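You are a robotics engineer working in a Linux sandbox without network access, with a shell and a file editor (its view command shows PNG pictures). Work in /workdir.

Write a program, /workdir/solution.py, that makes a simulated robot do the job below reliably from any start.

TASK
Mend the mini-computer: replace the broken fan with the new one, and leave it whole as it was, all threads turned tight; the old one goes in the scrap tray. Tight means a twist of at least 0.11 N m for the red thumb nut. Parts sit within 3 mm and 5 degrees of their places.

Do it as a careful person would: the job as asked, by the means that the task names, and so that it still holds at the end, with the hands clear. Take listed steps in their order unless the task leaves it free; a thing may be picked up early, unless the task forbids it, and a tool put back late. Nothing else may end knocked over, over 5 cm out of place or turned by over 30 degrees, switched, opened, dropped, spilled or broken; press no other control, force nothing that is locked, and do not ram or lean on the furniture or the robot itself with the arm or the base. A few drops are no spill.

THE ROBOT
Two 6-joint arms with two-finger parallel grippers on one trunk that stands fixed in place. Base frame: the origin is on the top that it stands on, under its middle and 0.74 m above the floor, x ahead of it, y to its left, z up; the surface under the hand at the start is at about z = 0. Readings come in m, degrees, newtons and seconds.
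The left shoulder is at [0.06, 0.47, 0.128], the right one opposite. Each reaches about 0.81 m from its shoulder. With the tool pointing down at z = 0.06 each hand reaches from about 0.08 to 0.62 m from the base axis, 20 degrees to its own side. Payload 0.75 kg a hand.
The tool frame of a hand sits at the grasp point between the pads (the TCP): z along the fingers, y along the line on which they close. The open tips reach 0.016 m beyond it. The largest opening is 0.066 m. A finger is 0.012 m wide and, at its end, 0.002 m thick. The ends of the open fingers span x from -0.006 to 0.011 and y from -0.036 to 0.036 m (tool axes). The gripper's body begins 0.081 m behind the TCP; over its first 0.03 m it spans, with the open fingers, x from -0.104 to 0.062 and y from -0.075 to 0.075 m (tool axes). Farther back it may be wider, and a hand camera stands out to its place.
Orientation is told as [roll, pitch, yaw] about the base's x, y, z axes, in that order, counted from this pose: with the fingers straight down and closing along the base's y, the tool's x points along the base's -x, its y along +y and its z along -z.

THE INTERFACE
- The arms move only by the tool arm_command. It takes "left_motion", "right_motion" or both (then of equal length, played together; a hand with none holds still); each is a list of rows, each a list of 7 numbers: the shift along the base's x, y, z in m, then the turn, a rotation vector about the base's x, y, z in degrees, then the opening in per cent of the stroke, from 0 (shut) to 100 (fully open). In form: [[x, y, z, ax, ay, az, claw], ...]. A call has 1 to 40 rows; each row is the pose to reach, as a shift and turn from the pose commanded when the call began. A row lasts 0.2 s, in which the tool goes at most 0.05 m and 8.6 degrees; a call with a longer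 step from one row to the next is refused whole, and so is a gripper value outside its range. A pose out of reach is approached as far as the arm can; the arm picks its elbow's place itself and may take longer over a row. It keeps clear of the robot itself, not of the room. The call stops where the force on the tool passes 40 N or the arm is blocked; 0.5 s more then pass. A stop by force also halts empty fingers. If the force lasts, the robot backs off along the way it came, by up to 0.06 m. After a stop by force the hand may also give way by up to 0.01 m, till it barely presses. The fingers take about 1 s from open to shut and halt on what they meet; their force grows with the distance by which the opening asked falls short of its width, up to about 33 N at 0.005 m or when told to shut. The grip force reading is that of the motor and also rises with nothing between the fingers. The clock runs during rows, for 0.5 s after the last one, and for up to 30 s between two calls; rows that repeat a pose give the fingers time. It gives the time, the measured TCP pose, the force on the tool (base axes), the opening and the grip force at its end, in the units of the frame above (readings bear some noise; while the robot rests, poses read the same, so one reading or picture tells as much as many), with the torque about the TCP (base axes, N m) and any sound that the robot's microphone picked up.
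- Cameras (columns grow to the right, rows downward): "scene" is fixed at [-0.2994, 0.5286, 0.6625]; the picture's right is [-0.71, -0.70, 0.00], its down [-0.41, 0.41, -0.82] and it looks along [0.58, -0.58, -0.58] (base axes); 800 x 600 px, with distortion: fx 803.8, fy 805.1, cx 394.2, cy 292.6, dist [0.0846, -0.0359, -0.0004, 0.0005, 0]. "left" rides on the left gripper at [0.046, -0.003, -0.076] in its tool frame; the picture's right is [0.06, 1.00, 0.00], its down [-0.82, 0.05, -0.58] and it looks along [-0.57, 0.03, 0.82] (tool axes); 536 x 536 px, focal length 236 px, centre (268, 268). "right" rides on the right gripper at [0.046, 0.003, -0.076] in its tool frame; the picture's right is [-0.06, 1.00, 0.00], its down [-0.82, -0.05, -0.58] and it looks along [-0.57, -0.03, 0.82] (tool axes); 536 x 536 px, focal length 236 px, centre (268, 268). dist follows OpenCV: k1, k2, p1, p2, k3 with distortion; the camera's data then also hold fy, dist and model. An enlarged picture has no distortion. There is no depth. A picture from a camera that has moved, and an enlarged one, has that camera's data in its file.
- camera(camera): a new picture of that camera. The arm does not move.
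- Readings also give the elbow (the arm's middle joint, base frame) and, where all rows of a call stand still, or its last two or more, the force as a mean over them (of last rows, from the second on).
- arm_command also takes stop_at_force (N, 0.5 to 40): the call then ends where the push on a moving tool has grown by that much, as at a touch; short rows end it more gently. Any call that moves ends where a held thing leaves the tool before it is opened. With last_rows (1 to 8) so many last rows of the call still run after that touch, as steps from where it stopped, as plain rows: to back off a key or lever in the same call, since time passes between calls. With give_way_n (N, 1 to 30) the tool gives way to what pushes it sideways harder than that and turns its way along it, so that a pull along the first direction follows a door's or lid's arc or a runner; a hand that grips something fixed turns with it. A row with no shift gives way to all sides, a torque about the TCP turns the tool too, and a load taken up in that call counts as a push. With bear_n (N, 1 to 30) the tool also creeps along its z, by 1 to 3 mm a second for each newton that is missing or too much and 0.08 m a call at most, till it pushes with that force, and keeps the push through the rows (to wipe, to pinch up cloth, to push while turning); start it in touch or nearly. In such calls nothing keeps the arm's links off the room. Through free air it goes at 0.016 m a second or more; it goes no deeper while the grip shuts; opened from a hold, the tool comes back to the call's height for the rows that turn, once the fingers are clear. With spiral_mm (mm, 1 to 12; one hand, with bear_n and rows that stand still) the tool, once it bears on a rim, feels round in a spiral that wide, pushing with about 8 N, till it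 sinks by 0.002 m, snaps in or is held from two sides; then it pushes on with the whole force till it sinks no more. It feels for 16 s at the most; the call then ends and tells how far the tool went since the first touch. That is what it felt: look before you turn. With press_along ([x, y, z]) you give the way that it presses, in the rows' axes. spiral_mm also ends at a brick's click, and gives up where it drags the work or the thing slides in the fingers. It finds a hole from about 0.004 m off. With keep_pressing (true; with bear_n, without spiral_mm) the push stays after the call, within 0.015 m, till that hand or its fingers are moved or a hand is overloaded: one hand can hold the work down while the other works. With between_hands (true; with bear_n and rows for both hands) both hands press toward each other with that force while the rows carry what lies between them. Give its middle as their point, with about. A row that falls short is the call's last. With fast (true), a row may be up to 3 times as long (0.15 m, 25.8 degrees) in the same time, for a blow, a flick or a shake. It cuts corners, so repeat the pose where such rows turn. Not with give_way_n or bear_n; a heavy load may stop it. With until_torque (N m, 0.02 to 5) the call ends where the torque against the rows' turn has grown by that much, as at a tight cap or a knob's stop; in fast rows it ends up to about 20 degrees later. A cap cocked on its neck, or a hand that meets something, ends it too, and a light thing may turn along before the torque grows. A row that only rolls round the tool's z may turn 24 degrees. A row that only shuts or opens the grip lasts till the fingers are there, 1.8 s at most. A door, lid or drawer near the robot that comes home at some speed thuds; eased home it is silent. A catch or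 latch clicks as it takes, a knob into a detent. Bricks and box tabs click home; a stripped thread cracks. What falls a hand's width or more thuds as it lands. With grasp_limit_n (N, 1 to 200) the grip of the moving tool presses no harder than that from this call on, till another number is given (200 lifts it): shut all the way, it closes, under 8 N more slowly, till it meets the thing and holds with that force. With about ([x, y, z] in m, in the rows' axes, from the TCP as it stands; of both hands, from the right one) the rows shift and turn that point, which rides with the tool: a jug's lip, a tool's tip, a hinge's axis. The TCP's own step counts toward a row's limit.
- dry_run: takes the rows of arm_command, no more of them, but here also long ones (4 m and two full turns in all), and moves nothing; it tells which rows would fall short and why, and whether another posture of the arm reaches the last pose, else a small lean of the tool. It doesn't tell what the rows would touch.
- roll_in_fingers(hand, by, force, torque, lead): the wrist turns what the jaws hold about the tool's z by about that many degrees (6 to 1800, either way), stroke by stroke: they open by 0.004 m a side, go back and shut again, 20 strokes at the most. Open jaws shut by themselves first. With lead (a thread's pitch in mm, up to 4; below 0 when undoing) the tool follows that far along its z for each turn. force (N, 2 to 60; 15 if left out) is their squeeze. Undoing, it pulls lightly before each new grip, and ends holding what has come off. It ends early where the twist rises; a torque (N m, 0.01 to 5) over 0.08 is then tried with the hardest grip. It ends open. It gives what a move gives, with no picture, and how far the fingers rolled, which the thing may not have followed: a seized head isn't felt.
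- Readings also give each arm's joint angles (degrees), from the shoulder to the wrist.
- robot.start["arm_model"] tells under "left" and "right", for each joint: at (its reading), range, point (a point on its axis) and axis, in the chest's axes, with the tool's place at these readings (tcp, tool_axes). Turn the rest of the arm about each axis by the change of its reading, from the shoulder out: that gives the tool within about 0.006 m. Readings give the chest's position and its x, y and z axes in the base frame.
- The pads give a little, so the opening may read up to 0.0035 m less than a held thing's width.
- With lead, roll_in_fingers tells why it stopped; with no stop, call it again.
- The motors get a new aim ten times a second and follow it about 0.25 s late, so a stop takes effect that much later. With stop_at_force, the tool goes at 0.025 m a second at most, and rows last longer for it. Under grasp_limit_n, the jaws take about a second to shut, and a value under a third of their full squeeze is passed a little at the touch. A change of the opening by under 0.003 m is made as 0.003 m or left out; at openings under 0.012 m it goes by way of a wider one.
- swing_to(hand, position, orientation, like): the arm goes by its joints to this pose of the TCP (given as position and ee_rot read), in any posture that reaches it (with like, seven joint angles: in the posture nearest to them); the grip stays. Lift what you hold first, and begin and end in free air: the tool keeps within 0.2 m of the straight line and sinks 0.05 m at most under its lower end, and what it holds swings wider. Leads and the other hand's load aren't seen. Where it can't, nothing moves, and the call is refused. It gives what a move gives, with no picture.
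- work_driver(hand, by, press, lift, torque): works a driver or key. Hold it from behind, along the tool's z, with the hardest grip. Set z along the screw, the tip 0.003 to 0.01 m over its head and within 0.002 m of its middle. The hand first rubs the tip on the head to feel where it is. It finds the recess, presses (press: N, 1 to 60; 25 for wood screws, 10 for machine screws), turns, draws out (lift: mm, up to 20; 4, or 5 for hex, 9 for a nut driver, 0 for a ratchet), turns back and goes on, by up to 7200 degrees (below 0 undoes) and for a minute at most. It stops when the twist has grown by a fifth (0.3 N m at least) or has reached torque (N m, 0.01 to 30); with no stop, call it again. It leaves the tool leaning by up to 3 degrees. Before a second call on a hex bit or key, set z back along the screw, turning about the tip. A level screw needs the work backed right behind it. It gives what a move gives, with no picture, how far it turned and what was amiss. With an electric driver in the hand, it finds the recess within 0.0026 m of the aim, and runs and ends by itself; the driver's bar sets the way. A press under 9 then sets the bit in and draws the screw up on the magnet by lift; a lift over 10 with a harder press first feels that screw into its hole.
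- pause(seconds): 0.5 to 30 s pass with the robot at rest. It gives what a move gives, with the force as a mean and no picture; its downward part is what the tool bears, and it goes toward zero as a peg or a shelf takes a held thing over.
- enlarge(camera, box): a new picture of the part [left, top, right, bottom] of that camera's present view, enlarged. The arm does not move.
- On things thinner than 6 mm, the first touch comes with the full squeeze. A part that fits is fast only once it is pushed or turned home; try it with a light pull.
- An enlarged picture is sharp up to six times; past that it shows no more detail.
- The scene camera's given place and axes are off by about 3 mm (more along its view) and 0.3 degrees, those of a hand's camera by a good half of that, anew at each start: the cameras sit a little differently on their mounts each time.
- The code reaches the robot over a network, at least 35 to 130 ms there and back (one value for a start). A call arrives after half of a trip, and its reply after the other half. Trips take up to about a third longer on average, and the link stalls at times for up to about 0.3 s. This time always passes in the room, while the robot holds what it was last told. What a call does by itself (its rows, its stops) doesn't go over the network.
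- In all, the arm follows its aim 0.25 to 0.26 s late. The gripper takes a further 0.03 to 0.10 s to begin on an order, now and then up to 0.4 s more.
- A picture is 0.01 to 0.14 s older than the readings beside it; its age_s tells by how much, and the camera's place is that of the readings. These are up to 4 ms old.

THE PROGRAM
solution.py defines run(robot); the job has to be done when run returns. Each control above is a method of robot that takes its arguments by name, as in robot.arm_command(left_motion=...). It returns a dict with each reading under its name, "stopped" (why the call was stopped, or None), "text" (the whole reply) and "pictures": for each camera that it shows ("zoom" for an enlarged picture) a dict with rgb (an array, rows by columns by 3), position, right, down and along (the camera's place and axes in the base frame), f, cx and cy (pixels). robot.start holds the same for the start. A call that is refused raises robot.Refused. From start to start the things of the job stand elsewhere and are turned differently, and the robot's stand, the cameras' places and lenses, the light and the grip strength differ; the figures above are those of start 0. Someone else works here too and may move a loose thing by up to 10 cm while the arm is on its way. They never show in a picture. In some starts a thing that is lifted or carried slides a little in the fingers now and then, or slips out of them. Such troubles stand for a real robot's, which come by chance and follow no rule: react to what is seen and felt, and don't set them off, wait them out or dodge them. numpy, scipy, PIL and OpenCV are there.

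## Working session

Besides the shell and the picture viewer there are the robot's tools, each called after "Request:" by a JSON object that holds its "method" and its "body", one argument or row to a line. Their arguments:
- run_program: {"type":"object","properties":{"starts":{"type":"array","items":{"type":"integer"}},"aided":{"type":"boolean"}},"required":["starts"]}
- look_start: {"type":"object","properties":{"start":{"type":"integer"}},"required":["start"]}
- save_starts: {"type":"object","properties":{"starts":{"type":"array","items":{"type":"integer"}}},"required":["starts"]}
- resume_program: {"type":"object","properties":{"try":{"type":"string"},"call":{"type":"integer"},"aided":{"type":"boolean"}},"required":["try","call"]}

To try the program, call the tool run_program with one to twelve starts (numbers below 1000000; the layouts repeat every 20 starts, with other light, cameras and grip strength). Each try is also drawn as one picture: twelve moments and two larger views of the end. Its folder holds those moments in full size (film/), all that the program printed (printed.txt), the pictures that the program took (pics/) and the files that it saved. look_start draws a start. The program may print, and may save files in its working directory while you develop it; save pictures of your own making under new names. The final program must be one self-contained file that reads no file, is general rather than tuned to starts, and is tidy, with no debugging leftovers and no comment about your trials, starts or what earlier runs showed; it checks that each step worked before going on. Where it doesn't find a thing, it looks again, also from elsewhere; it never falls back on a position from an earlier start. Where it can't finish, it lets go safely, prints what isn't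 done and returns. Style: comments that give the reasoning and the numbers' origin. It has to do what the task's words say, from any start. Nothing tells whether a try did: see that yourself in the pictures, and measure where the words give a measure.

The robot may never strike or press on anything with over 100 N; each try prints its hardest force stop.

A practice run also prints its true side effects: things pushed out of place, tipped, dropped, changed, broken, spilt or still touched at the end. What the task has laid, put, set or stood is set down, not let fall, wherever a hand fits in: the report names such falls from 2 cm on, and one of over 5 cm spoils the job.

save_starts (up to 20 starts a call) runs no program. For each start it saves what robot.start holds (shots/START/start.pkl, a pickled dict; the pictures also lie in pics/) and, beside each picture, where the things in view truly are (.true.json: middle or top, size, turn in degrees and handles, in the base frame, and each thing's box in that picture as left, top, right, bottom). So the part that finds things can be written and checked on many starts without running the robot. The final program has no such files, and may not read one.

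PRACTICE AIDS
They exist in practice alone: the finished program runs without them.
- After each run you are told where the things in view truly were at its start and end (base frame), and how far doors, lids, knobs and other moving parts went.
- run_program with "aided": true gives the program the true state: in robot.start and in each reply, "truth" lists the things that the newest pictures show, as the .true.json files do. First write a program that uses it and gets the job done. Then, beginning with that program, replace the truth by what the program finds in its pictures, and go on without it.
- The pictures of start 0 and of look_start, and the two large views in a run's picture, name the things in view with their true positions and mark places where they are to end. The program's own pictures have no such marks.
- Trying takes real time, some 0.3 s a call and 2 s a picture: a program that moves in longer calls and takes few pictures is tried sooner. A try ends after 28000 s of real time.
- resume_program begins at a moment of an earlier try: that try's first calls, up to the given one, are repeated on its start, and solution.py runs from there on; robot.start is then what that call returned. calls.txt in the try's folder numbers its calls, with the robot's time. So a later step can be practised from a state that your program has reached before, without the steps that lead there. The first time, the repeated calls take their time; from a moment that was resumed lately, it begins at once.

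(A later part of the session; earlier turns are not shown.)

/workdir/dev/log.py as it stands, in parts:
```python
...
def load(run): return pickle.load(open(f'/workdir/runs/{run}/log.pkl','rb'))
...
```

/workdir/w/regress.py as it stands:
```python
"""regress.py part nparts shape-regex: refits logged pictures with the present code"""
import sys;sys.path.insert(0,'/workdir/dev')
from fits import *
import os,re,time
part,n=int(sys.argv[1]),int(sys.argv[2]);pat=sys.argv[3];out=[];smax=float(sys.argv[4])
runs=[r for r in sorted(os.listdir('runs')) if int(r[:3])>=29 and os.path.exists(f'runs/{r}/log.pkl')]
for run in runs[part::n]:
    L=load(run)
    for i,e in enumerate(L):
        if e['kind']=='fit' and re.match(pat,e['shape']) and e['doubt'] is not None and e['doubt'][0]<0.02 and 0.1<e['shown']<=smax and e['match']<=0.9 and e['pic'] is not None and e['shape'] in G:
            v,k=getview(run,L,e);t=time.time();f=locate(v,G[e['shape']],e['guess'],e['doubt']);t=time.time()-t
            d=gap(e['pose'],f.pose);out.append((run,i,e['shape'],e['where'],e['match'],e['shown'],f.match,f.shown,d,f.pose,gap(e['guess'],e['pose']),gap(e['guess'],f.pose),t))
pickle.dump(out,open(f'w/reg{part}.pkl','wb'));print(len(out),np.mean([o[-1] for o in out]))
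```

```bash
cd /workdir; cat /tmp/r0.txt /tmp/r1.txt; cat > w/regshow.py <<'E'
import pickle,numpy as np,sys
o=sum((pickle.load(open(f'/workdir/w/reg{k}.pkl','rb')) for k in (0,1)),[])
n=0
for run,i,sh,w,m0,s0,m,s,d,T,g0,g1,t in sorted(o,key=lambda x:(x[3].split('/')[-2:],x[0],x[1])):
    if (np.linalg.norm(d[:3])>0.0015 or np.linalg.norm(d[3:5])>1) and max(m0,m)>float(sys.argv[1]):
        n+=1;print(run,i,sh[:-6],'/'.join(w.split('/')[-2:]),'m%.2f s%.2f -> m%.2f s%.2f'%(m0,s0,m,s),'off %.1f -> %.1f'%(np.linalg.norm(g0[:2])*1e3,np.linalg.norm(g1[:2])*1e3),np.round(d*[1e3,1e3,1e3,1,1,1],1).tolist())
print(n,len(o))
E
python3 w/regshow.py 0.53
```

```text
661 0.8877886935910732
632 0.872186052648327
030_start321 1014 CASE aim/look m0.68 s0.18 -> m0.92 s0.17 off 2.5 -> 1.6 [0.8, 0.9, -1.0, -0.1, 0.3, 0.7]
037_start379 819 CASE aim/look m0.50 s0.58 -> m0.69 s0.42 off 7.4 -> 0.3 [-7.6, 0.8, -0.0, 0.1, 0.3, -0.4]
037_start379 1056 CASE aim/look m0.63 s0.49 -> m0.61 s0.48 off 0.5 -> 2.7 [-0.1, 2.9, 0.3, -0.1, -0.1, -0.1]
037_start379 995 CASE enter/look m0.69 s0.67 -> m0.72 s0.67 off 4.2 -> 4.1 [0.4, 3.3, 0.0, 0.1, 0.1, -0.0]
029_start300 540 CASE hunt/level m0.37 s0.41 -> m0.57 s0.38 off 15.3 -> 23.1 [-7.2, -3.0, -1.6, -0.1, 0.5, 0.3]
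029_start302 1215 CASE hunt/level m0.65 s0.19 -> m1.00 s0.11 off 23.4 -> 8.8 [-1.1, -18.4, 2.1, 0.3, 0.1, 0.1]
029_start304 664 CASE hunt/level m0.76 s0.23 -> m1.00 s0.23 off 9.5 -> 12.3 [1.8, 3.1, 0.3, -0.3, 0.1, -0.0]
031_start340 997 CASE hunt/level m0.77 s0.16 -> m1.00 s0.16 off 21.6 -> 9.0 [5.2, -11.6, -0.4, 0.0, 0.0, -0.0]
031_start344 875 CASE hunt/level m0.57 s0.43 -> m0.91 s0.44 off 5.0 -> 1.0 [1.6, 3.8, -0.1, -0.1, 0.0, 0.1]
031_start350 1141 CASE hunt/level m0.67 s0.57 -> m0.97 s0.34 off 18.2 -> 17.4 [0.4, -17.8, -0.3, 0.3, 0.1, 0.2]
032_start350 1185 CASE hunt/level m0.68 s0.59 -> m0.90 s0.33 off 19.7 -> 18.5 [0.5, -20.9, -0.2, -0.0, -0.0, -0.0]
032_start364 1530 CASE hunt/level m0.58 s0.53 -> m0.92 s0.50 off 8.7 -> 1.9 [-3.9, -9.4, -0.0, -0.0, 0.0, 0.0]
029_start300 701 CASE lift/<genexpr> m0.67 s0.34 -> m0.68 s0.36 off 12.8 -> 9.0 [11.7, 2.4, -4.0, -2.6, -1.2, -0.2]
029_start300 765 CASE lift/<genexpr> m0.39 s0.50 -> m0.64 s0.34 off 8.5 -> 14.0 [6.8, -13.0, -0.5, -1.1, -0.4, -0.8]
029_start300 999 CASE lift/<genexpr> m0.71 s0.31 -> m0.73 s0.35 off 12.8 -> 8.2 [11.8, 2.2, -4.5, -2.9, -1.8, 0.2]
029_start302 641 CASE lift/<genexpr> m0.42 s0.62 -> m0.64 s0.40 off 7.0 -> 9.3 [-4.6, 8.7, -3.1, -1.4, 1.1, 0.9]
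029_start302 719 CASE lift/<genexpr> m0.38 s0.61 -> m0.64 s0.40 off 7.6 -> 6.2 [-6.3, -6.3, -6.4, -1.3, 0.2, -0.3]
029_start304 570 CASE lift/<genexpr> m0.37 s0.52 -> m0.70 s0.35 off 7.6 -> 8.5 [-7.0, 13.6, -5.1, -0.2, 3.8, -0.6]
029_start305 730 CASE lift/<genexpr> m0.38 s0.56 -> m0.67 s0.39 off 10.1 -> 6.8 [4.8, 9.4, -8.3, 1.3, -1.2, 0.7]
029_start305 797 CASE lift/<genexpr> m0.36 s0.59 -> m0.64 s0.38 off 7.9 -> 7.6 [2.6, 9.6, -4.7, 0.9, -0.4, 0.8]
029_start306 592 CASE lift/<genexpr> m0.39 s0.62 -> m0.61 s0.40 off 9.4 -> 8.4 [6.1, 9.4, -7.2, 1.6, 0.4, 0.7]
029_start307 744 CASE lift/<genexpr> m0.68 s0.31 -> m0.77 s0.30 off 11.6 -> 13.2 [-13.5, -0.8, 1.2, 0.9, -0.2, 0.4]
029_start308 804 CASE lift/<genexpr> m0.30 s0.56 -> m0.63 s0.40 off 5.7 -> 5.3 [-7.6, 7.2, -5.1, 0.4, -1.1, 0.9]
029_start309 534 CASE lift/<genexpr> m0.38 s0.59 -> m0.60 s0.42 off 9.4 -> 9.7 [-6.7, 9.3, -6.0, 0.8, 1.1, 0.9]
029_start309 610 CASE lift/<genexpr> m0.39 s0.59 -> m0.60 s0.38 off 9.4 -> 14.4 [-11.3, 9.4, -1.8, 0.5, 0.8, 0.6]
030_start303 517 CASE lift/<genexpr> m0.40 s0.58 -> m0.67 s0.39 off 7.6 -> 8.8 [-9.7, 3.7, -5.7, -1.7, -1.8, 1.4]
030_start303 587 CASE lift/<genexpr> m0.38 s0.56 -> m0.65 s0.37 off 8.5 -> 9.1 [-5.5, 8.2, -4.1, 2.7, 0.5, 1.3]
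030_start310 574 CASE lift/<genexpr> m0.40 s0.51 -> m0.67 s0.36 off 9.5 -> 13.3 [1.1, 14.7, -2.0, 1.5, 0.1, 0.9]
030_start310 640 CASE lift/<genexpr> m0.39 s0.50 -> m0.63 s0.40 off 9.2 -> 7.7 [3.7, 9.3, -5.3, 3.0, -1.5, 2.2]
030_start313 572 CASE lift/<genexpr> m0.41 s0.61 -> m0.68 s0.37 off 7.1 -> 12.7 [-3.9, 11.9, -1.0, 1.2, 0.0, -0.6]
030_start313 630 CASE lift/<genexpr> m0.37 s0.62 -> m0.60 s0.40 off 9.4 -> 8.2 [1.8, 9.8, -6.3, 2.5, -0.8, 1.5]
030_start314 660 CASE lift/<genexpr> m0.40 s0.59 -> m0.69 s0.39 off 4.9 -> 8.7 [-7.2, 4.0, 0.3, -1.7, -0.2, 0.5]
030_start314 728 CASE lift/<genexpr> m0.54 s0.38 -> m0.58 s0.36 off 10.9 -> 13.7 [1.5, -2.5, 2.3, -0.2, 0.3, 0.3]
030_start315 602 CASE lift/<genexpr> m0.55 s0.38 -> m0.61 s0.41 off 11.2 -> 7.6 [-9.4, -4.1, -3.1, -0.2, 0.4, -0.4]
030_start315 668 CASE lift/<genexpr> m0.63 s0.38 -> m0.64 s0.36 off 8.8 -> 10.4 [-1.1, 1.2, 1.5, 0.5, -0.3, 0.5]
030_start316 587 CASE lift/<genexpr> m0.40 s0.58 -> m0.68 s0.39 off 8.1 -> 7.1 [3.9, 13.5, -5.8, 0.7, -1.3, 0.1]
030_start316 650 CASE lift/<genexpr> m0.28 s0.44 -> m0.68 s0.36 off 8.3 -> 8.0 [-15.5, -0.7, -5.9, 0.3, 0.2, 0.8]
030_start317 616 CASE lift/<genexpr> m0.38 s0.46 -> m0.74 s0.35 off 8.7 -> 7.1 [4.2, 13.9, -5.9, -1.5, -0.8, 1.8]
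030_start318 678 CASE lift/<genexpr> m0.67 s0.38 -> m0.65 s0.38 off 8.3 -> 8.7 [-4.3, -7.3, 0.8, -0.0, 2.0, -1.1]
030_start318 762 CASE lift/<genexpr> m0.65 s0.31 -> m0.68 s0.33 off 12.5 -> 11.7 [-9.8, 6.4, -1.0, 1.1, 1.4, 1.7]
030_start319 639 CASE lift/<genexpr> m0.36 s0.57 -> m0.70 s0.36 off 7.0 -> 12.5 [1.5, 12.0, -0.4, 1.6, 1.0, -0.4]
030_start319 697 CASE lift/<genexpr> m0.46 s0.36 -> m0.69 s0.32 off 8.9 -> 13.7 [-6.8, 0.8, -0.9, 3.6, -4.0, -3.1]
030_start321 664 CASE lift/<genexpr> m0.37 s0.59 -> m0.64 s0.38 off 8.1 -> 7.9 [-3.0, 9.7, -5.1, 1.3, 1.7, 1.4]
030_start327 513 CASE lift/<genexpr> m0.33 s0.57 -> m0.65 s0.38 off 8.1 -> 8.9 [10.6, 11.8, -5.0, -0.6, -0.5, 0.7]
030_start331 618 CASE lift/<genexpr> m0.33 s0.49 -> m0.66 s0.42 off 8.8 -> 5.4 [-9.1, -1.1, -9.5, -1.0, -0.8, 0.3]
030_start331 685 CASE lift/<genexpr> m0.63 s0.35 -> m0.68 s0.34 off 10.7 -> 11.9 [-6.3, -9.2, 1.2, -0.7, 2.3, -2.0]
031_start340 744 CASE lift/<genexpr> m0.35 s0.64 -> m0.62 s0.44 off 7.8 -> 7.0 [6.4, 12.3, -5.7, -0.8, -0.8, 1.1]
031_start340 816 CASE lift/<genexpr> m0.62 s0.30 -> m0.64 s0.32 off 14.0 -> 24.1 [12.8, 7.2, -1.5, 1.3, 0.2, -0.5]
031_start341 626 CASE lift/<genexpr> m0.40 s0.63 -> m0.60 s0.43 off 7.2 -> 7.4 [-2.7, 8.4, -4.4, 2.0, 0.1, 1.0]
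031_start341 683 CASE lift/<genexpr> m0.36 s0.56 -> m0.64 s0.40 off 8.2 -> 7.1 [-1.8, 8.4, -5.0, 2.3, 0.4, 1.5]
031_start342 642 CASE lift/<genexpr> m0.38 s0.52 -> m0.69 s0.37 off 8.6 -> 8.5 [7.5, 14.0, -5.8, -1.8, -1.9, 2.0]
031_start344 762 CASE lift/<genexpr> m0.44 s0.56 -> m0.66 s0.37 off 8.2 -> 14.2 [-13.6, 5.8, -0.4, 0.2, 0.1, 0.2]
031_start344 845 CASE lift/<genexpr> m0.37 s0.52 -> m0.65 s0.38 off 8.0 -> 8.6 [-8.3, -7.4, -5.8, 1.6, -1.8, -1.9]
031_start345 777 CASE lift/<genexpr> m0.35 s0.48 -> m0.68 s0.35 off 9.9 -> 8.5 [-14.4, 9.7, -7.4, 0.2, -2.6, -0.5]
031_start347 895 CASE lift/<genexpr> m0.35 s0.57 -> m0.66 s0.38 off 7.8 -> 8.4 [1.1, 9.5, -3.3, 2.0, -1.1, 1.3]
031_start348 714 CASE lift/<genexpr> m0.65 s0.36 -> m0.74 s0.32 off 11.0 -> 14.2 [-1.5, 2.8, 2.6, 0.1, 0.2, -0.1]
031_start349 530 CASE lift/<genexpr> m0.43 s0.56 -> m0.62 s0.38 off 9.1 -> 13.4 [-10.3, 8.8, -2.0, 1.0, 0.5, 0.7]
031_start349 707 CASE lift/<genexpr> m0.61 s0.33 -> m0.71 s0.32 off 11.6 -> 22.4 [8.5, 11.5, -1.1, -0.6, -1.3, 0.3]
031_start350 689 CASE lift/<genexpr> m0.35 s0.50 -> m0.67 s0.35 off 8.6 -> 13.9 [0.5, 15.1, -1.2, 1.1, 0.9, 0.6]
031_start350 753 CASE lift/<genexpr> m0.32 s0.53 -> m0.69 s0.35 off 9.4 -> 9.5 [10.9, 15.1, -3.7, -2.5, -2.1, 1.6]
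031_start351 736 CASE lift/<genexpr> m0.40 s0.53 -> m0.64 s0.36 off 8.7 -> 14.4 [-12.3, 8.0, -0.5, 0.8, 0.4, 0.5]
032_start340 1084 CASE lift/<genexpr> m0.64 s0.36 -> m0.66 s0.35 off 11.7 -> 13.1 [0.0, -1.5, 0.9, 0.2, 0.3, 0.3]
032_start348 865 CASE lift/<genexpr> m0.31 s0.50 -> m0.69 s0.37 off 8.2 -> 7.0 [3.8, 8.8, -5.1, 0.5, -2.6, 0.4]
032_start348 933 CASE lift/<genexpr> m0.33 s0.46 -> m0.69 s0.37 off 8.6 -> 8.2 [3.6, 8.8, -4.6, 1.9, -2.8, 1.4]
032_start349 552 CASE lift/<genexpr> m0.58 s0.38 -> m0.64 s0.38 off 11.8 -> 12.3 [-7.3, -10.3, 0.9, 1.3, 1.6, 0.0]
032_start350 667 CASE lift/<genexpr> m0.36 s0.51 -> m0.68 s0.35 off 8.8 -> 14.4 [1.0, 15.7, -1.9, -1.1, 1.4, -0.8]
032_start350 731 CASE lift/<genexpr> m0.62 s0.33 -> m0.74 s0.32 off 11.8 -> 21.8 [-27.3, -2.1, -2.7, -1.9, 0.7, -0.8]
032_start360 600 CASE lift/<genexpr> m0.54 s0.33 -> m0.68 s0.33 off 9.6 -> 11.8 [-5.0, -2.2, 0.5, 0.7, -0.0, 0.3]
032_start360 746 CASE lift/<genexpr> m0.64 s0.34 -> m0.66 s0.35 off 11.1 -> 9.7 [8.9, 5.2, -1.8, 3.1, 0.0, -1.5]
032_start362 794 CASE lift/<genexpr> m0.42 s0.48 -> m0.69 s0.37 off 9.1 -> 8.5 [-7.2, 8.2, -7.3, -2.9, 4.1, 0.9]
032_start364 1432 CASE lift/<genexpr> m0.39 s0.62 -> m0.68 s0.37 off 7.5 -> 10.8 [6.1, 9.7, -3.4, -3.9, 0.1, -2.3]
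032_start366 745 CASE lift/<genexpr> m0.34 s0.56 -> m0.63 s0.40 off 7.7 -> 6.8 [4.3, 7.8, -5.8, 2.0, -1.3, 1.3]
032_start366 896 CASE lift/<genexpr> m0.38 s0.52 -> m0.66 s0.35 off 10.3 -> 9.7 [15.2, 10.5, -7.0, -0.9, -2.1, 0.8]
032_start369 689 CASE lift/<genexpr> m0.59 s0.37 -> m0.60 s0.38 off 11.7 -> 9.6 [-3.6, -10.5, -1.6, -0.2, 0.8, -0.6]
032_start369 825 CASE lift/<genexpr> m0.66 s0.36 -> m0.73 s0.32 off 9.3 -> 13.4 [-4.1, -0.4, 3.4, 0.7, 0.2, 0.5]
037_start343 578 CASE lift/<genexpr> m0.43 s0.61 -> m0.68 s0.42 off 8.1 -> 6.8 [0.7, 13.5, -6.9, 0.3, -2.9, 1.1]
037_start343 650 CASE lift/<genexpr> m0.40 s0.62 -> m0.66 s0.43 off 8.4 -> 6.1 [1.0, 13.4, -6.8, -0.1, -0.3, 0.4]
037_start372 536 CASE lift/<genexpr> m0.41 s0.62 -> m0.60 s0.38 off 6.6 -> 10.8 [2.6, 10.3, -1.4, -0.2, -2.1, 0.2]
037_start373 614 CASE lift/<genexpr> m0.43 s0.55 -> m0.68 s0.39 off 7.7 -> 6.9 [1.1, 8.9, -6.0, 1.3, -0.7, 0.6]
037_start373 670 CASE lift/<genexpr> m0.42 s0.58 -> m0.63 s0.40 off 8.2 -> 6.7 [1.1, 8.4, -5.2, 2.8, -0.5, 1.6]
037_start374 710 CASE lift/<genexpr> m0.37 s0.58 -> m0.62 s0.39 off 9.3 -> 11.3 [8.1, 10.1, -4.6, 0.3, -0.9, 0.4]
037_start375 628 CASE lift/<genexpr> m0.44 s0.59 -> m0.61 s0.43 off 8.1 -> 8.4 [1.9, 9.8, -4.8, 1.6, -0.8, 1.0]
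037_start375 702 CASE lift/<genexpr> m0.47 s0.56 -> m0.66 s0.35 off 9.2 -> 13.8 [-0.7, 15.0, -2.1, 1.5, -1.1, 0.6]
037_start376 639 CASE lift/<genexpr> m0.37 s0.51 -> m0.76 s0.36 off 5.6 -> 8.3 [-6.1, 6.3, -1.9, -3.0, -1.2, 2.0]
037_start376 708 CASE lift/<genexpr> m0.37 s0.54 -> m0.66 s0.38 off 8.2 -> 7.0 [-1.9, 8.8, -5.4, 1.8, 0.7, 1.4]
037_start377 719 CASE lift/<genexpr> m0.62 s0.33 -> m0.68 s0.35 off 8.6 -> 8.7 [-8.9, -5.7, -0.1, 0.4, -2.2, 2.1]
037_start377 783 CASE lift/<genexpr> m0.43 s0.38 -> m0.76 s0.27 off 11.3 -> 12.3 [-4.5, 12.5, -4.5, 2.2, 0.3, 1.5]
037_start378 776 CASE lift/<genexpr> m0.61 s0.30 -> m0.63 s0.33 off 11.0 -> 9.5 [-8.0, 5.0, -2.7, 3.7, -0.6, 1.2]
037_start379 587 CASE lift/<genexpr> m0.48 s0.51 -> m0.69 s0.35 off 6.0 -> 14.0 [-14.1, 0.2, 2.4, 0.6, -0.3, -0.1]
037_start379 665 CASE lift/<genexpr> m0.37 s0.51 -> m0.69 s0.32 off 4.6 -> 12.9 [-13.9, -9.5, 2.8, 0.6, 0.1, 0.1]
037_start385 551 CASE lift/<genexpr> m0.39 s0.59 -> m0.67 s0.38 off 8.5 -> 7.8 [2.8, 9.5, -5.4, 1.3, -0.7, 0.8]
037_start385 605 CASE lift/<genexpr> m0.37 s0.56 -> m0.74 s0.34 off 8.6 -> 11.9 [12.8, 14.7, -3.3, -0.2, -0.6, 1.2]
037_start388 538 CASE lift/<genexpr> m0.61 s0.38 -> m0.58 s0.40 off 11.2 -> 9.8 [1.3, -0.6, -0.9, -0.7, 1.3, -0.7]
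029_start306 730 CASE look/level m0.55 s0.67 -> m0.69 s0.73 off 19.7 -> 12.4 [10.5, -4.1, -2.0, 0.9, 0.6, 3.8]
029_start307 588 CASE look/level m0.45 s0.81 -> m0.57 s0.82 off 4.7 -> 3.1 [-0.7, 5.2, -0.0, 0.0, 0.2, 0.0]
029_start309 897 CASE look/level m0.25 s0.25 -> m0.53 s0.07 off 18.1 -> 19.9 [0.4, -1.7, -3.3, -0.3, -0.6, 5.3]
030_start315 629 CASE look/level m0.43 s0.14 -> m0.67 s0.08 off 21.2 -> 20.1 [-4.2, 4.3, 3.6, -0.3, -0.4, -3.2]
030_start315 711 CASE look/level m0.67 s0.28 -> m0.93 s0.19 off 22.6 -> 24.4 [-3.4, -46.5, 4.4, 0.5, 0.2, -0.3]
030_start317 828 CASE look/level m0.54 s0.32 -> m0.54 s0.32 off 22.7 -> 22.8 [-1.2, 1.2, 0.2, 0.1, -0.2, -0.0]
031_start346 806 CASE look/level m0.28 s0.33 -> m0.75 s0.09 off 20.4 -> 22.7 [28.7, -26.4, 0.6, -0.3, 0.3, 3.7]
031_start346 912 CASE look/level m0.62 s0.48 -> m0.62 s0.48 off 14.1 -> 14.1 [-1.7, -0.8, 1.3, -0.2, -0.1, -0.2]
031_start346 964 CASE look/level m0.23 s0.16 -> m0.67 s0.03 off 22.8 -> 18.6 [7.0, 6.8, -2.0, 0.8, -0.2, -0.0]
031_start347 946 CASE look/level m0.48 s0.15 -> m0.56 s0.16 off 21.1 -> 14.9 [4.2, 7.9, -2.7, 1.2, 1.5, 6.8]
031_start349 593 CASE look/level m0.82 s0.21 -> m1.00 s0.16 off 3.6 -> 20.4 [11.8, 15.9, -0.2, 0.1, -0.1, 0.2]
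031_start349 759 CASE look/level m0.57 s0.44 -> m0.61 s0.43 off 12.9 -> 12.5 [-1.1, 0.4, -1.4, -0.5, 1.0, 0.8]
032_start350 800 CASE look/level m0.49 s0.36 -> m0.79 s0.19 off 16.1 -> 20.8 [2.0, 7.1, -8.3, -0.5, 3.0, -0.2]
032_start362 894 CASE look/level m0.48 s0.11 -> m0.57 s0.13 off 28.0 -> 31.4 [3.0, -12.0, 0.3, 0.5, 0.2, 0.5]
037_start388 647 CASE look/level m0.87 s0.25 -> m0.92 s0.24 off 12.1 -> 11.9 [0.2, -0.2, -0.5, 0.3, -1.0, 0.6]
029_start308 1486 CASE overlook/look m0.59 s0.84 -> m0.93 s0.94 off 2.9 -> 13.9 [16.7, -1.5, -0.1, -0.2, 0.0, 0.0]
031_start348 1023 CASE overlook/look m0.55 s0.92 -> m0.92 s0.90 off 18.3 -> 17.6 [12.6, -1.2, 0.0, 0.1, -0.0, -0.0]
031_start348 1066 CASE overlook/look m0.55 s0.91 -> m0.93 s0.90 off 18.3 -> 17.5 [12.5, -1.3, -0.1, -0.2, -0.0, -0.0]
031_start348 1109 CASE overlook/look m0.56 s0.92 -> m0.90 s0.91 off 18.3 -> 17.5 [12.7, -1.3, 0.0, -0.1, -0.1, -0.0]
037_start379 874 CASE overlook/look m0.64 s0.92 -> m0.94 s0.88 off 9.2 -> 8.4 [-1.5, -10.7, 0.1, -0.0, 0.1, -0.0]
113 1293
```

```bash
cd /workdir; export OMP_NUM_THREADS=1 OPENBLAS_NUM_THREADS=1; cp w/reg0.pkl w/regC0.pkl; cp w/reg1.pkl w/regC1.pkl; cat > /tmp/t6.py <<'E'
import pickle,numpy as np
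o=sum((pickle.load(open(f'/workdir/w/regC{k}.pkl','rb')) for k in (0,1)),[])
D={(x[0],x[1]):x for x in o if 'lift/' in x[3]}
R=[]
for (run,i),a in D.items():
    b=D.get((run,i+1))
    if b: R.append((b[6]/a[6],b[4]/a[4],b[6]**2*min(b[7],.6)/(a[6]**2*min(a[7],.6)),run,i,a[6],a[7],b[6],b[7],a[9][2,3]*1e3,b[9][2,3]*1e3))
for r in sorted(R)[::-1][:14]: print('ratio %.2f (old %.2f) worth %.2f'%r[:3],r[3],r[4],np.round(r[5:],2))
print(len(R))
E
python3 /tmp/t6.py; grep -l "didn't come off" runs/*/printed.txt
(python3 w/regress.py 0 2 '(?!CASE)' 0.66 > /tmp/r0.txt 2>&1 &  python3 w/regress.py 1 2 '(?!CASE)' 0.66 > /tmp/r1.txt 2>&1; wait); cat /tmp/r0.txt /tmp/r1.txt;  python3 w/regshow.py 0.53
```

```text
ratio 1.00 (old 1.00) worth 0.56 037_start372 600 [ 0.78  0.56  0.78  0.31  0.38 11.42]
ratio 0.98 (old 0.56) worth 0.60 037_start377 782 [ 0.78  0.44  0.76  0.27 -0.06  8.72]
ratio 0.97 (old 0.86) worth 0.53 029_start307 743 [ 0.79  0.53  0.77  0.3   0.58 10.56]
ratio 0.96 (old 0.47) worth 0.56 037_start385 604 [0.78 0.56 0.74 0.34 0.18 9.17]
ratio 0.94 (old 0.94) worth 0.49 031_start342 788 [ 0.78  0.58  0.73  0.32 -0.   10.33]
ratio 0.92 (old 0.46) worth 0.61 037_start376 638 [ 0.82  0.51  0.76  0.36 -0.41  5.68]
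ratio 0.92 (old 0.92) worth 0.66 029_start312 800 [ 0.72  0.43  0.66  0.33 -0.52  7.89]
ratio 0.92 (old 0.85) worth 0.48 032_start362 865 [ 0.76  0.58  0.7   0.32 -0.26  9.54]
ratio 0.92 (old 0.92) worth 0.53 031_start348 781 [ 0.82  0.47  0.75  0.3  -0.4   8.84]
ratio 0.91 (old 0.83) worth 0.58 032_start369 824 [ 0.8   0.46  0.73  0.32 -0.3  10.67]
ratio 0.91 (old 0.63) worth 0.53 037_start379 586 [ 0.76  0.55  0.69  0.35  0.47 11.86]
ratio 0.90 (old 0.77) worth 0.50 031_start349 706 [ 0.79  0.53  0.71  0.32 -0.09  7.78]
ratio 0.90 (old 0.76) worth 0.57 032_start350 730 [ 0.82  0.46  0.74  0.32 -0.21  6.69]
ratio 0.90 (old 0.90) worth 0.57 031_start346 757 [ 0.78  0.47  0.7   0.33 -0.24  8.94]
110
runs/025_start114/printed.txt
runs/025_start117/printed.txt
134 0.5555124265044483
138 0.5250195264816284
030_start303 1293 LID height_over_seat/look m0.83 s0.35 -> m1.00 s0.29 off 0.6 -> 3.4 [2.1, 2.7, -0.0, -0.0, 0.0, 0.1]
031_start351 330 LID hunt/level m0.58 s0.20 -> m1.00 s0.12 off 25.4 -> 8.5 [27.2, -14.5, -0.5, -0.0, 0.2, 1.9]
031_start351 344 LID hunt/level m0.62 s0.34 -> m0.66 s0.33 off 15.5 -> 13.9 [-0.5, -2.4, -2.6, -3.1, -2.5, 2.1]
032_start350 942 TRAY hunt/level m0.77 s0.33 -> m0.81 s0.31 off 22.5 -> 16.7 [12.0, 0.4, -0.0, -0.0, -0.0, -0.2]
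029_start300 226 LID lift/<genexpr> m0.60 s0.31 -> m0.55 s0.30 off 6.5 -> 7.4 [-0.8, -0.5, -0.5, 1.7, -1.2, 0.2]
029_start301 192 LID lift/<genexpr> m0.83 s0.42 -> m0.71 s0.39 off 1.4 -> 1.9 [1.2, 0.8, 4.9, -3.0, -2.1, 0.1]
029_start304 422 LID lift/<genexpr> m0.84 s0.23 -> m0.97 s0.20 off 4.5 -> 5.6 [1.8, 3.0, 0.4, -0.1, -0.2, 0.0]
030_start303 171 LID lift/<genexpr> m0.61 s0.37 -> m0.56 s0.33 off 2.9 -> 4.9 [-2.4, 1.9, 3.3, -3.1, -0.9, -0.8]
030_start313 218 LID lift/<genexpr> m0.85 s0.39 -> m0.80 s0.37 off 3.4 -> 5.0 [0.3, -2.6, 2.2, -1.5, 4.2, 6.9]
030_start313 441 LID lift/<genexpr> m0.84 s0.24 -> m1.00 s0.19 off 3.1 -> 0.8 [0.5, -3.9, 1.2, -0.2, 0.7, 0.0]
030_start327 391 LID lift/<genexpr> m0.78 s0.20 -> m0.90 s0.17 off 8.4 -> 6.8 [1.2, -14.0, 1.7, -0.6, 1.1, -0.1]
031_start344 489 LID lift/<genexpr> m0.63 s0.23 -> m0.61 s0.20 off 6.4 -> 9.2 [2.0, 4.1, -0.5, -0.6, 0.3, 0.2]
031_start350 317 LID lift/<genexpr> m0.59 s0.27 -> m0.59 s0.26 off 3.2 -> 3.9 [-0.7, -0.2, 0.3, -0.1, -1.1, -0.1]
032_start366 616 LID lift/<genexpr> m0.58 s0.35 -> m0.62 s0.33 off 8.1 -> 9.6 [-1.4, 0.5, 1.8, 0.1, -1.2, 0.1]
037_start376 514 LID lift/<genexpr> m0.88 s0.27 -> m1.00 s0.24 off 3.2 -> 3.1 [3.0, -3.5, -0.8, 0.2, -0.4, -0.0]
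037_start377 321 LID lift/<genexpr> m0.61 s0.33 -> m0.57 s0.29 off 2.8 -> 4.7 [-2.2, 2.3, 4.3, -2.7, -0.3, -0.5]
037_start378 568 LID lift/<genexpr> m0.80 s0.46 -> m0.92 s0.48 off 5.6 -> 2.9 [3.4, 1.9, -2.6, -0.2, -0.6, -0.6]
037_start387 235 LID lift/<genexpr> m0.74 s0.29 -> m0.88 s0.22 off 5.6 -> 7.5 [-2.3, -0.2, 1.7, 1.7, -2.5, 0.6]
037_start388 190 LID lift/<genexpr> m0.73 s0.30 -> m0.76 s0.30 off 4.3 -> 4.6 [-0.5, 0.6, 0.8, -1.3, 1.3, -0.4]
029_start300 608 TRAY look/level m0.53 s0.25 -> m0.58 s0.22 off 24.5 -> 8.7 [-4.5, -15.9, -0.0, 0.0, -0.0, 0.3]
20 272
```

```bash
cd /workdir; export OMP_NUM_THREADS=1 OPENBLAS_NUM_THREADS=1; python3 dev/log.py 037_start343 548 572 | cut -c1-170; echo; python3 dev/log.py 037_start387 500 600 | grep -v settle | cut -c1-170
```

```text
548 t700 take/grip/shut_on/set_fingers l 1 (309.6 420.2 22.5 y7.0 t2.6) F [0, -1, 0] Tz -0.02 w53.4   
549 t701 fit/fetch/take/lift l 3 (309.2 420.7 31.5 y6.8 t2.6) F [0, 0, -6] Tz -0.07 w53.4   
550 t702 fit/fetch/take/lift l 2 (308.6 420.9 42.9 y6.8 t2.6) F [1, 0, -5] Tz -0.02 w53.4   
   551 fit#974 ake/lift/view/inspect_load LID (306.4 420.6 20.2 y-38.1 t0.1) d [0.1, -0.0, -0.2, -0.1, 0.0, -0.0] m0.99 s0.72
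552 t704 fit/enter/aim/travel l 4 (307.4 422.5 147.5 y6.9 t2.5) F [0, 0, -5] Tz -0.03 w53.4   
553 t706 fit/enter/aim/travel l 10 (461.2 183.7 148.1 y5.2 t3.1) F [-8, 6, -4] Tz 0.02 w53.4   
554 t708 fit/enter/aim/travel l 3 (460.8 184.8 79.9 y5.2 t2.8) F [1, 0, 1] Tz 0.00 w53.4   
   555 fit#982 aim/look/view/inspect_load LID (458.6 184.7 52.7 y-39.7 t0.4) d [0.0, 0.0, -3.1, 0.1, 0.2, 0.0] m0.87 s0.73
   555 fit#983 fit/enter/aim/look CASE (408.9 177.9 -1.1 y-40.2 t0.3) d [-0.8, -2.7, -1.1, 0.2, -0.3, -0.5] m0.68 s0.19
556 t710 fit/enter/aim/travel l 2 (460.9 184.4 120.8 y5.1 t3.7) F [1, -1, -5] Tz -0.02 w53.4   
557 t711 fit/enter/aim/travel l 2 (435.2 179.4 128.7 y4.5 t2.5) F [8, -6, -1] Tz 0.02 w53.4   
558 t712 fit/enter/aim/travel l 2 (434.8 179.4 84.1 y4.8 t2.1) F [0, -1, 0] Tz -0.02 w53.4   
   559 fit#991 aim/look/view/inspect_load LID (432.8 179.2 57.7 y-40.1 t0.3) d [-0.0, -0.0, -0.0, -0.0, 0.0, -0.0] m0.78 s0.73
   559 fit#992 aim/look/view/inspect_load LID (432.8 179.2 57.7 y-40.1 t0.3) d [-0.0, -0.0, -0.0, -0.0, 0.0, -0.0] m0.78 s0.73
   559 fit#993 aim/look/view/inspect_load LID (432.8 179.2 57.7 y-40.1 t0.3) d [-0.0, -0.0, -0.0, -0.0, 0.0, -0.0] m0.78 s0.73
   559 fit#994 fit/enter/aim/look CASE (409.0 180.0 -0.9 y-39.7 t0.3) d [0.4, 2.3, -0.9, -0.2, 0.2, 0.5] m0.91 s0.25
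560 t715 fit/enter l 3 (413.1 182.2 87.4 y5.1 t2.1) F [6, -5, -2] Tz 0.01 w53.4   
561 t716 fit/enter/settle l 1 (412.0 183.3 80.4 y5.5 t2.4) F [2, -1, 1] Tz -0.01 w53.4   
562 t716 fit/enter/lower l 1 (412.2 183.0 77.9 y5.5 t2.2) F [0, -1, 3] Tz -0.01 w53.4   
563 t717 fit/enter/lower l 1 (412.4 182.7 77.7 y5.6 t2.1) F [-1, -1, 6] Tz 0.05 w53.4   
564 t718 fit/enter/lower l 1 (412.4 182.3 74.1 y5.6 t2.1) F [0, -1, 4] Tz 0.06 w53.6   
565 t719 fit/enter/lower l 1 (412.2 182.4 72.6 y5.6 t2.0) F [1, -1, 11] Tz -0.03 w53.6   
566 t720 fit/let_go/relax l 1 (412.2 182.3 72.6 y5.6 t2.0) F [-2, 1, -1] Tz 0.00 w53.6   
567 t721 fit/let_go/set_fingers l 1 (412.8 181.2 72.7 y5.5 t1.7) F [4, -3, 0] Tz 0.00 w66.0   
568 t722 fit/let_go l 3 (413.2 180.6 107.0 y5.5 t1.2) F [0, 0, -3] Tz 0.03 w66.0   
   569 fit#1013 fit/check_seat LID (410.7 181.7 47.1 y-39.4 t4.8) d [0.6, -1.1, 5.1, -2.8, -3.8, 0.3] m0.99 s0.82
   569 MISHAP fit/check_seat/__init__ ("the lid doesn't lie in its place",)
570 t723 recover/empty_hand/let_go/relax l 1 (413.7 180.2 107.6 y5.5 t0.9) F [1, -1, 0] Tz 0.00 w66.0   
571 t724 recover/empty_hand/let_go l 3 (413.1 180.5 138.7 y5.4 t0.9) F [0, 0, -3] Tz 0.00 w66.0   
572 t725 _s/survey/go_home/travel l 2 (413.8 180.1 192.9 y5.4 t0.8) F [0, -1, -4] Tz -0.02 w66.0   

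500 t604 fit/fetch/set_fingers l 1 (394.4 150.4 78.0 y-82.9 t1.9) F [0, -1, -3] Tz -0.01 w64.9   
501 t608 fit/fetch/overlook/travel l 13 (403.4 154.1 153.0 y6.8 t2.0) F [0, -1, -4] Tz -0.01 w64.9   
   502 fit#885 fit/fetch/overlook/look CASE (394.2 155.8 -0.1 y-82.6 t0.2) d [0.5, 1.2, -0.1, 0.2, 0.1, 0.5] m0.94 s0.89
   503 fit#887 fit/fetch/check_seat NEW_FAN (394.6 155.4 24.2 y-82.6 t0.8) d [0.2, 0.0, 0.2, 0.3, -0.7, 0.0] m0.93 s1.00
504 t609 take/grip/approach/set_fingers l 1 (403.9 154.1 153.7 y6.8 t2.0) F [0, -1, -3] Tz 0.00 w64.9   
505 t612 take/grip/approach/travel l 9 (535.3 377.0 129.4 y7.3 t2.6) F [-7, 2, -2] Tz 0.01 w64.9   
506 t612 take/grip/approach/travel l 2 (532.6 374.2 76.4 y7.2 t2.5) F [1, 0, 2] Tz -0.05 w64.9   
   507 fit#894 grip/approach/look/level CASE (394.4 155.4 0.0 y-82.6 t0.0) d [0.0, 0.0, 0.0, 0.0, 0.0, 0.0] m0.00 s0.00
   507 fit#895 grip/approach/look/level TRAY (284.8 -102.5 0.0 y29.1 t0.0) d [0.0, 0.0, 0.0, 0.0, 0.0, 0.0] m0.00 s0.00
   508 fit#897 take/grip/approach/look DUCT (531.4 375.8 0.9 y-82.8 t0.0) d [0.2, 0.4, 0.9, 0.0, -0.0, 0.2] m0.95 s1.00
509 t614 fetch/take/grip/approach l 2 (532.2 377.0 44.8 y7.2 t2.4) F [1, -1, 3] Tz 0.02 w64.9   
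   510 fit#901 grip/approach/look/level CASE (394.4 155.4 0.0 y-82.6 t0.0) d [0.0, 0.0, 0.0, 0.0, 0.0, 0.0] m0.00 s0.00
   510 fit#902 grip/approach/look/level TRAY (284.8 -102.5 0.0 y29.1 t0.0) d [0.0, 0.0, 0.0, 0.0, 0.0, 0.0] m0.00 s0.00
   511 fit#904 take/grip/approach/look DUCT (531.0 375.3 0.2 y-83.0 t0.0) d [-0.5, -0.5, 0.2, 0.0, -0.0, -0.2] m0.86 s1.00
520 t622 fetch/take/grip/relax l 1 (533.3 375.4 24.1 y7.0 t2.4) F [0, -1, -1] Tz 0.01 w64.9   
521 t624 take/grip/shut_on/set_fingers l 1 (533.4 375.8 24.3 y6.9 t2.5) F [0, 0, 0] Tz -0.01 w45.8   
522 t625 fit/fetch/take/lift l 3 (533.7 375.5 31.5 y6.9 t2.5) F [1, 0, -4] Tz 0.01 w45.8   
523 t626 fit/fetch/take/lift l 2 (534.6 375.4 43.0 y6.9 t2.5) F [0, 0, -3] Tz -0.01 w45.8   
   524 fit#929 ake/lift/view/inspect_load DUCT (532.0 375.1 18.4 y-83.2 t0.4) d [-0.1, 0.0, -0.3, 0.1, 0.2, -0.2] m0.84 s0.82
525 t627 fit/enter/travel l 3 (533.3 375.7 125.2 y7.0 t2.5) F [0, 0, -3] Tz 0.01 w45.8   
526 t630 fit/enter/travel l 9 (397.1 154.5 123.1 y7.2 t2.0) F [6, -6, 1] Tz 0.02 w45.8   
527 t630 fit/enter/travel l 1 (397.0 156.0 97.4 y7.8 t2.3) F [1, -2, 2] Tz 0.02 w45.8   
   528 fit#937 ter/look/view/inspect_load DUCT (394.5 155.6 72.8 y-82.2 t0.1) d [-0.1, -0.0, 0.1, 0.1, 0.1, 0.1] m0.86 s0.82
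   528 fit#938 fit/enter/look CASE (393.8 154.4 0.0 y-82.9 t0.1) d [-0.6, -1.0, 0.0, -0.0, -0.1, -0.4] m0.82 s0.50
   530 fit#942 aim/look/view/inspect_load DUCT (394.3 154.5 41.9 y-82.8 t0.2) d [0.0, 0.0, -0.0, -0.1, -0.0, -0.0] m0.88 s0.82
   530 fit#943 fit/enter/aim/look CASE (393.1 153.9 -0.0 y-83.3 t0.4) d [-0.5, -0.5, -0.0, 0.3, 0.2, -0.3] m0.72 s0.45
531 t634 fit/enter l 1 (395.2 154.0 69.1 y6.8 t2.3) F [0, 1, -4] Tz -0.02 w45.8   
537 t638 fit/enter/lower l 1 (396.3 153.3 61.4 y6.6 t2.4) F [-1, 0, 10] Tz -0.05 w45.3   
538 t639 fit/enter/lower l 1 (397.0 152.8 61.5 y7.0 t2.3) F [0, 0, 15] Tz 0.02 w45.3   
   539 fit#961 eat/look/view/inspect_load DUCT (394.9 152.4 36.1 y-82.1 t0.5) d [0.2, 0.0, -0.7, -0.1, -0.0, 1.0] m0.63 s0.82
   539 fit#962 nter/height_over_seat/look CASE (393.2 153.3 -0.1 y-83.3 t0.1) d [-0.2, -0.2, -0.1, 0.0, 0.1, -0.0] m0.70 s0.41
540 t642 fit/enter l 3 (397.0 152.6 68.5 y6.0 t2.4) F [2, -1, -3] Tz 0.02 w45.3   
   541 fit#966 aim/look/view/inspect_load DUCT (394.6 152.3 43.4 y-81.5 t0.3) d [-0.2, -0.0, 0.2, -0.0, 0.3, 1.6] m0.65 s0.82
   541 fit#967 fit/enter/aim/look CASE (393.6 153.6 -0.1 y-83.3 t0.1) d [0.3, 0.4, -0.1, 0.0, 0.1, -0.0] m0.78 s0.47
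542 t643 fit/enter l 1 (396.4 153.1 70.2 y4.1 t2.4) F [7, -6, -1] Tz 0.04 w45.3   
546 t646 fit/enter/lower l 1 (396.6 153.2 61.4 y4.1 t2.5) F [3, -3, 5] Tz -0.02 w45.3   
547 t647 fit/enter/lower l 1 (396.8 152.9 61.3 y3.9 t2.4) F [0, 0, 14] Tz 0.01 w45.3   
   548 fit#981 eat/look/view/inspect_load DUCT (394.2 152.7 36.7 y-81.9 t0.7) d [-0.5, 0.1, 0.4, 0.3, 0.9, 1.6] m0.66 s0.82
   548 fit#982 nter/height_over_seat/look CASE (393.4 153.3 -0.0 y-83.4 t0.1) d [-0.4, -0.3, -0.0, -0.0, -0.1, -0.1] m0.69 s0.41
549 t649 fit/enter l 2 (395.9 152.8 67.7 y2.5 t2.9) F [6, -6, -1] Tz 0.02 w45.3   
   550 fit#986 aim/look/view/inspect_load DUCT (393.9 152.6 42.9 y-82.5 t0.6) d [0.2, 0.0, -0.2, 0.2, -0.4, 0.8] m0.63 s0.82
   550 fit#987 fit/enter/aim/look CASE (393.9 153.4 -0.0 y-83.2 t0.2) d [0.6, 0.1, -0.0, 0.1, -0.2, 0.2] m0.78 s0.41
551 t651 fit/enter l 1 (396.9 153.1 69.3 y1.6 t2.4) F [-5, 4, -1] Tz 0.00 w45.3   
555 t654 fit/enter/lower l 1 (398.1 152.9 61.4 y2.0 t2.6) F [-4, 4, 3] Tz 0.03 w45.3   
556 t655 fit/enter/lower l 1 (398.8 152.1 61.4 y2.0 t2.6) F [0, 0, 14] Tz 0.06 w45.3   
   557 fit#1001 eat/look/view/inspect_load DUCT (396.4 151.8 36.7 y-83.5 t0.6) d [-0.2, 0.0, 0.1, 0.0, 0.7, -0.5] m0.64 s0.82
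   557 fit#1002 nter/height_over_seat/look CASE (393.2 153.1 0.1 y-83.3 t0.1) d [-0.5, -0.3, 0.1, 0.0, 0.1, -0.1] m0.79 s0.38
558 t657 fit/enter l 3 (396.2 153.6 67.0 y2.0 t2.8) F [4, -4, -2] Tz 0.02 w45.3   
   559 fit#1006 aim/look/view/inspect_load DUCT (393.7 153.4 42.3 y-83.4 t0.7) d [-0.1, -0.0, 0.1, -0.1, 0.2, 0.1] m0.63 s0.82
   559 fit#1007 fit/enter/aim/look CASE (393.6 153.3 -0.2 y-83.1 t0.1) d [0.2, 0.3, -0.2, -0.1, -0.0, 0.2] m0.75 s0.40
560 t658 fit/enter l 1 (395.9 153.2 69.7 y2.2 t3.0) F [6, -6, -1] Tz 0.01 w45.3   
566 t663 fit/enter/lower l 1 (394.8 153.5 61.5 y2.2 t3.5) F [0, -1, 7] Tz -0.02 w45.3   
567 t664 fit/enter/lower l 1 (395.2 153.2 61.4 y2.2 t3.5) F [0, 0, 15] Tz 0.01 w45.1   
   568 fit#1025 eat/look/view/inspect_load DUCT (393.4 153.0 36.5 y-83.2 t0.3) d [0.2, 0.0, -0.3, -0.1, 0.1, -0.1] m0.64 s0.82
   568 fit#1026 nter/height_over_seat/look CASE (393.3 153.0 0.3 y-83.3 t0.0) d [-0.2, -0.4, 0.3, 0.0, 0.0, -0.2] m0.69 s0.40
569 t665 fit/enter l 2 (395.5 153.3 68.1 y2.1 t3.3) F [0, 0, -4] Tz -0.01 w45.1   
   570 fit#1030 aim/look/view/inspect_load DUCT (393.2 153.2 43.2 y-83.7 t0.7) d [-0.2, -0.0, 0.2, 0.1, 0.5, -0.4] m0.67 s0.82
   570 fit#1031 fit/enter/aim/look CASE (393.5 153.0 0.0 y-83.2 t0.2) d [0.1, 0.0, 0.0, 0.2, -0.1, 0.1] m0.83 s0.42
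571 t667 fit/enter l 1 (395.1 154.8 70.5 y2.8 t3.9) F [6, -6, -1] Tz 0.02 w45.1   
579 t673 fit/enter/lower l 1 (395.4 153.4 61.4 y2.5 t4.0) F [1, 0, 7] Tz 0.02 w45.3   
580 t674 fit/enter/lower l 1 (396.0 153.0 61.4 y2.5 t4.1) F [-2, 2, 12] Tz 0.02 w45.3   
   581 fit#1053 eat/look/view/inspect_load DUCT (394.3 152.7 36.1 y-83.5 t0.3) d [0.1, 0.0, -0.3, 0.1, 0.2, -0.1] m0.63 s0.82
   581 fit#1054 nter/height_over_seat/look CASE (393.3 153.0 -0.1 y-83.2 t0.3) d [0.1, 0.2, -0.1, -0.3, 0.1, -0.0] m0.71 s0.39
582 t676 fit/enter l 2 (395.9 153.6 66.6 y2.7 t3.9) F [0, -2, -3] Tz 0.02 w45.3   
   583 fit#1058 aim/look/view/inspect_load DUCT (393.9 153.1 41.8 y-82.0 t0.8) d [-0.3, -0.2, 0.3, -0.5, 0.5, 1.2] m0.62 s0.83
   583 fit#1059 aim/look/view/inspect_load DUCT (393.9 153.3 41.8 y-97.0 t0.5) d [-0.3, -0.0, 0.3, -0.2, 0.4, -13.8] m0.88 s0.82
   583 fit#1060 fit/enter/aim/look CASE (393.6 153.2 0.0 y-83.4 t0.0) d [0.1, -0.0, 0.0, 0.0, 0.0, -0.2] m0.74 s0.41
584 t679 fit/enter l 3 (395.5 152.3 67.3 y16.4 t4.5) F [-4, 5, -1] Tz 0.00 w45.3   
592 t685 fit/enter/lower l 1 (395.5 152.0 61.2 y16.4 t4.8) F [2, -2, 11] Tz 0.06 w45.1   
593 t686 fit/enter/lower l 1 (395.6 151.8 60.9 y16.5 t4.8) F [0, -2, 14] Tz 0.08 w45.1   
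   594 fit#1082 eat/look/view/inspect_load DUCT (393.9 151.3 36.2 y-83.3 t0.4) d [-0.0, 0.1, 0.2, 0.4, 0.3, -0.1] m0.89 s0.82
   594 fit#1083 nter/height_over_seat/look CASE (393.5 153.0 -0.0 y-83.3 t0.1) d [-0.1, -0.3, -0.0, 0.1, -0.1, 0.1] m0.76 s0.45
595 t688 fit/enter l 3 (395.7 152.9 67.5 y16.4 t4.7) F [5, -5, -2] Tz -0.06 w45.1   
   595 MISHAP fit/enter ("the air duct doesn't go into its place",)
596 t689 recover/empty_hand/set_down/travel l 2 (396.7 153.3 101.8 y16.7 t4.8) F [-1, 1, -3] Tz 0.00 w45.1   
597 t691 recover/empty_hand/set_down/travel l 9 (523.8 363.4 101.0 y16.6 t3.8) F [-6, 1, -1] Tz -0.02 w45.1   
598 t692 recover/empty_hand/set_down/travel l 2 (525.9 360.0 42.4 y16.2 t3.8) F [1, 0, 2] Tz 0.02 w45.1   
   599 fit#1094 set_down/view/inspect_load DUCT (524.2 359.3 17.7 y-83.8 t0.1) d [0.0, -0.0, -0.0, 0.0, -0.0, -0.2] m0.85 s0.82
600 t694 recover/empty_hand/set_down l 2 (525.8 359.9 29.2 y16.6 t3.9) F [2, -1, 2] Tz -0.01 w45.1   
```

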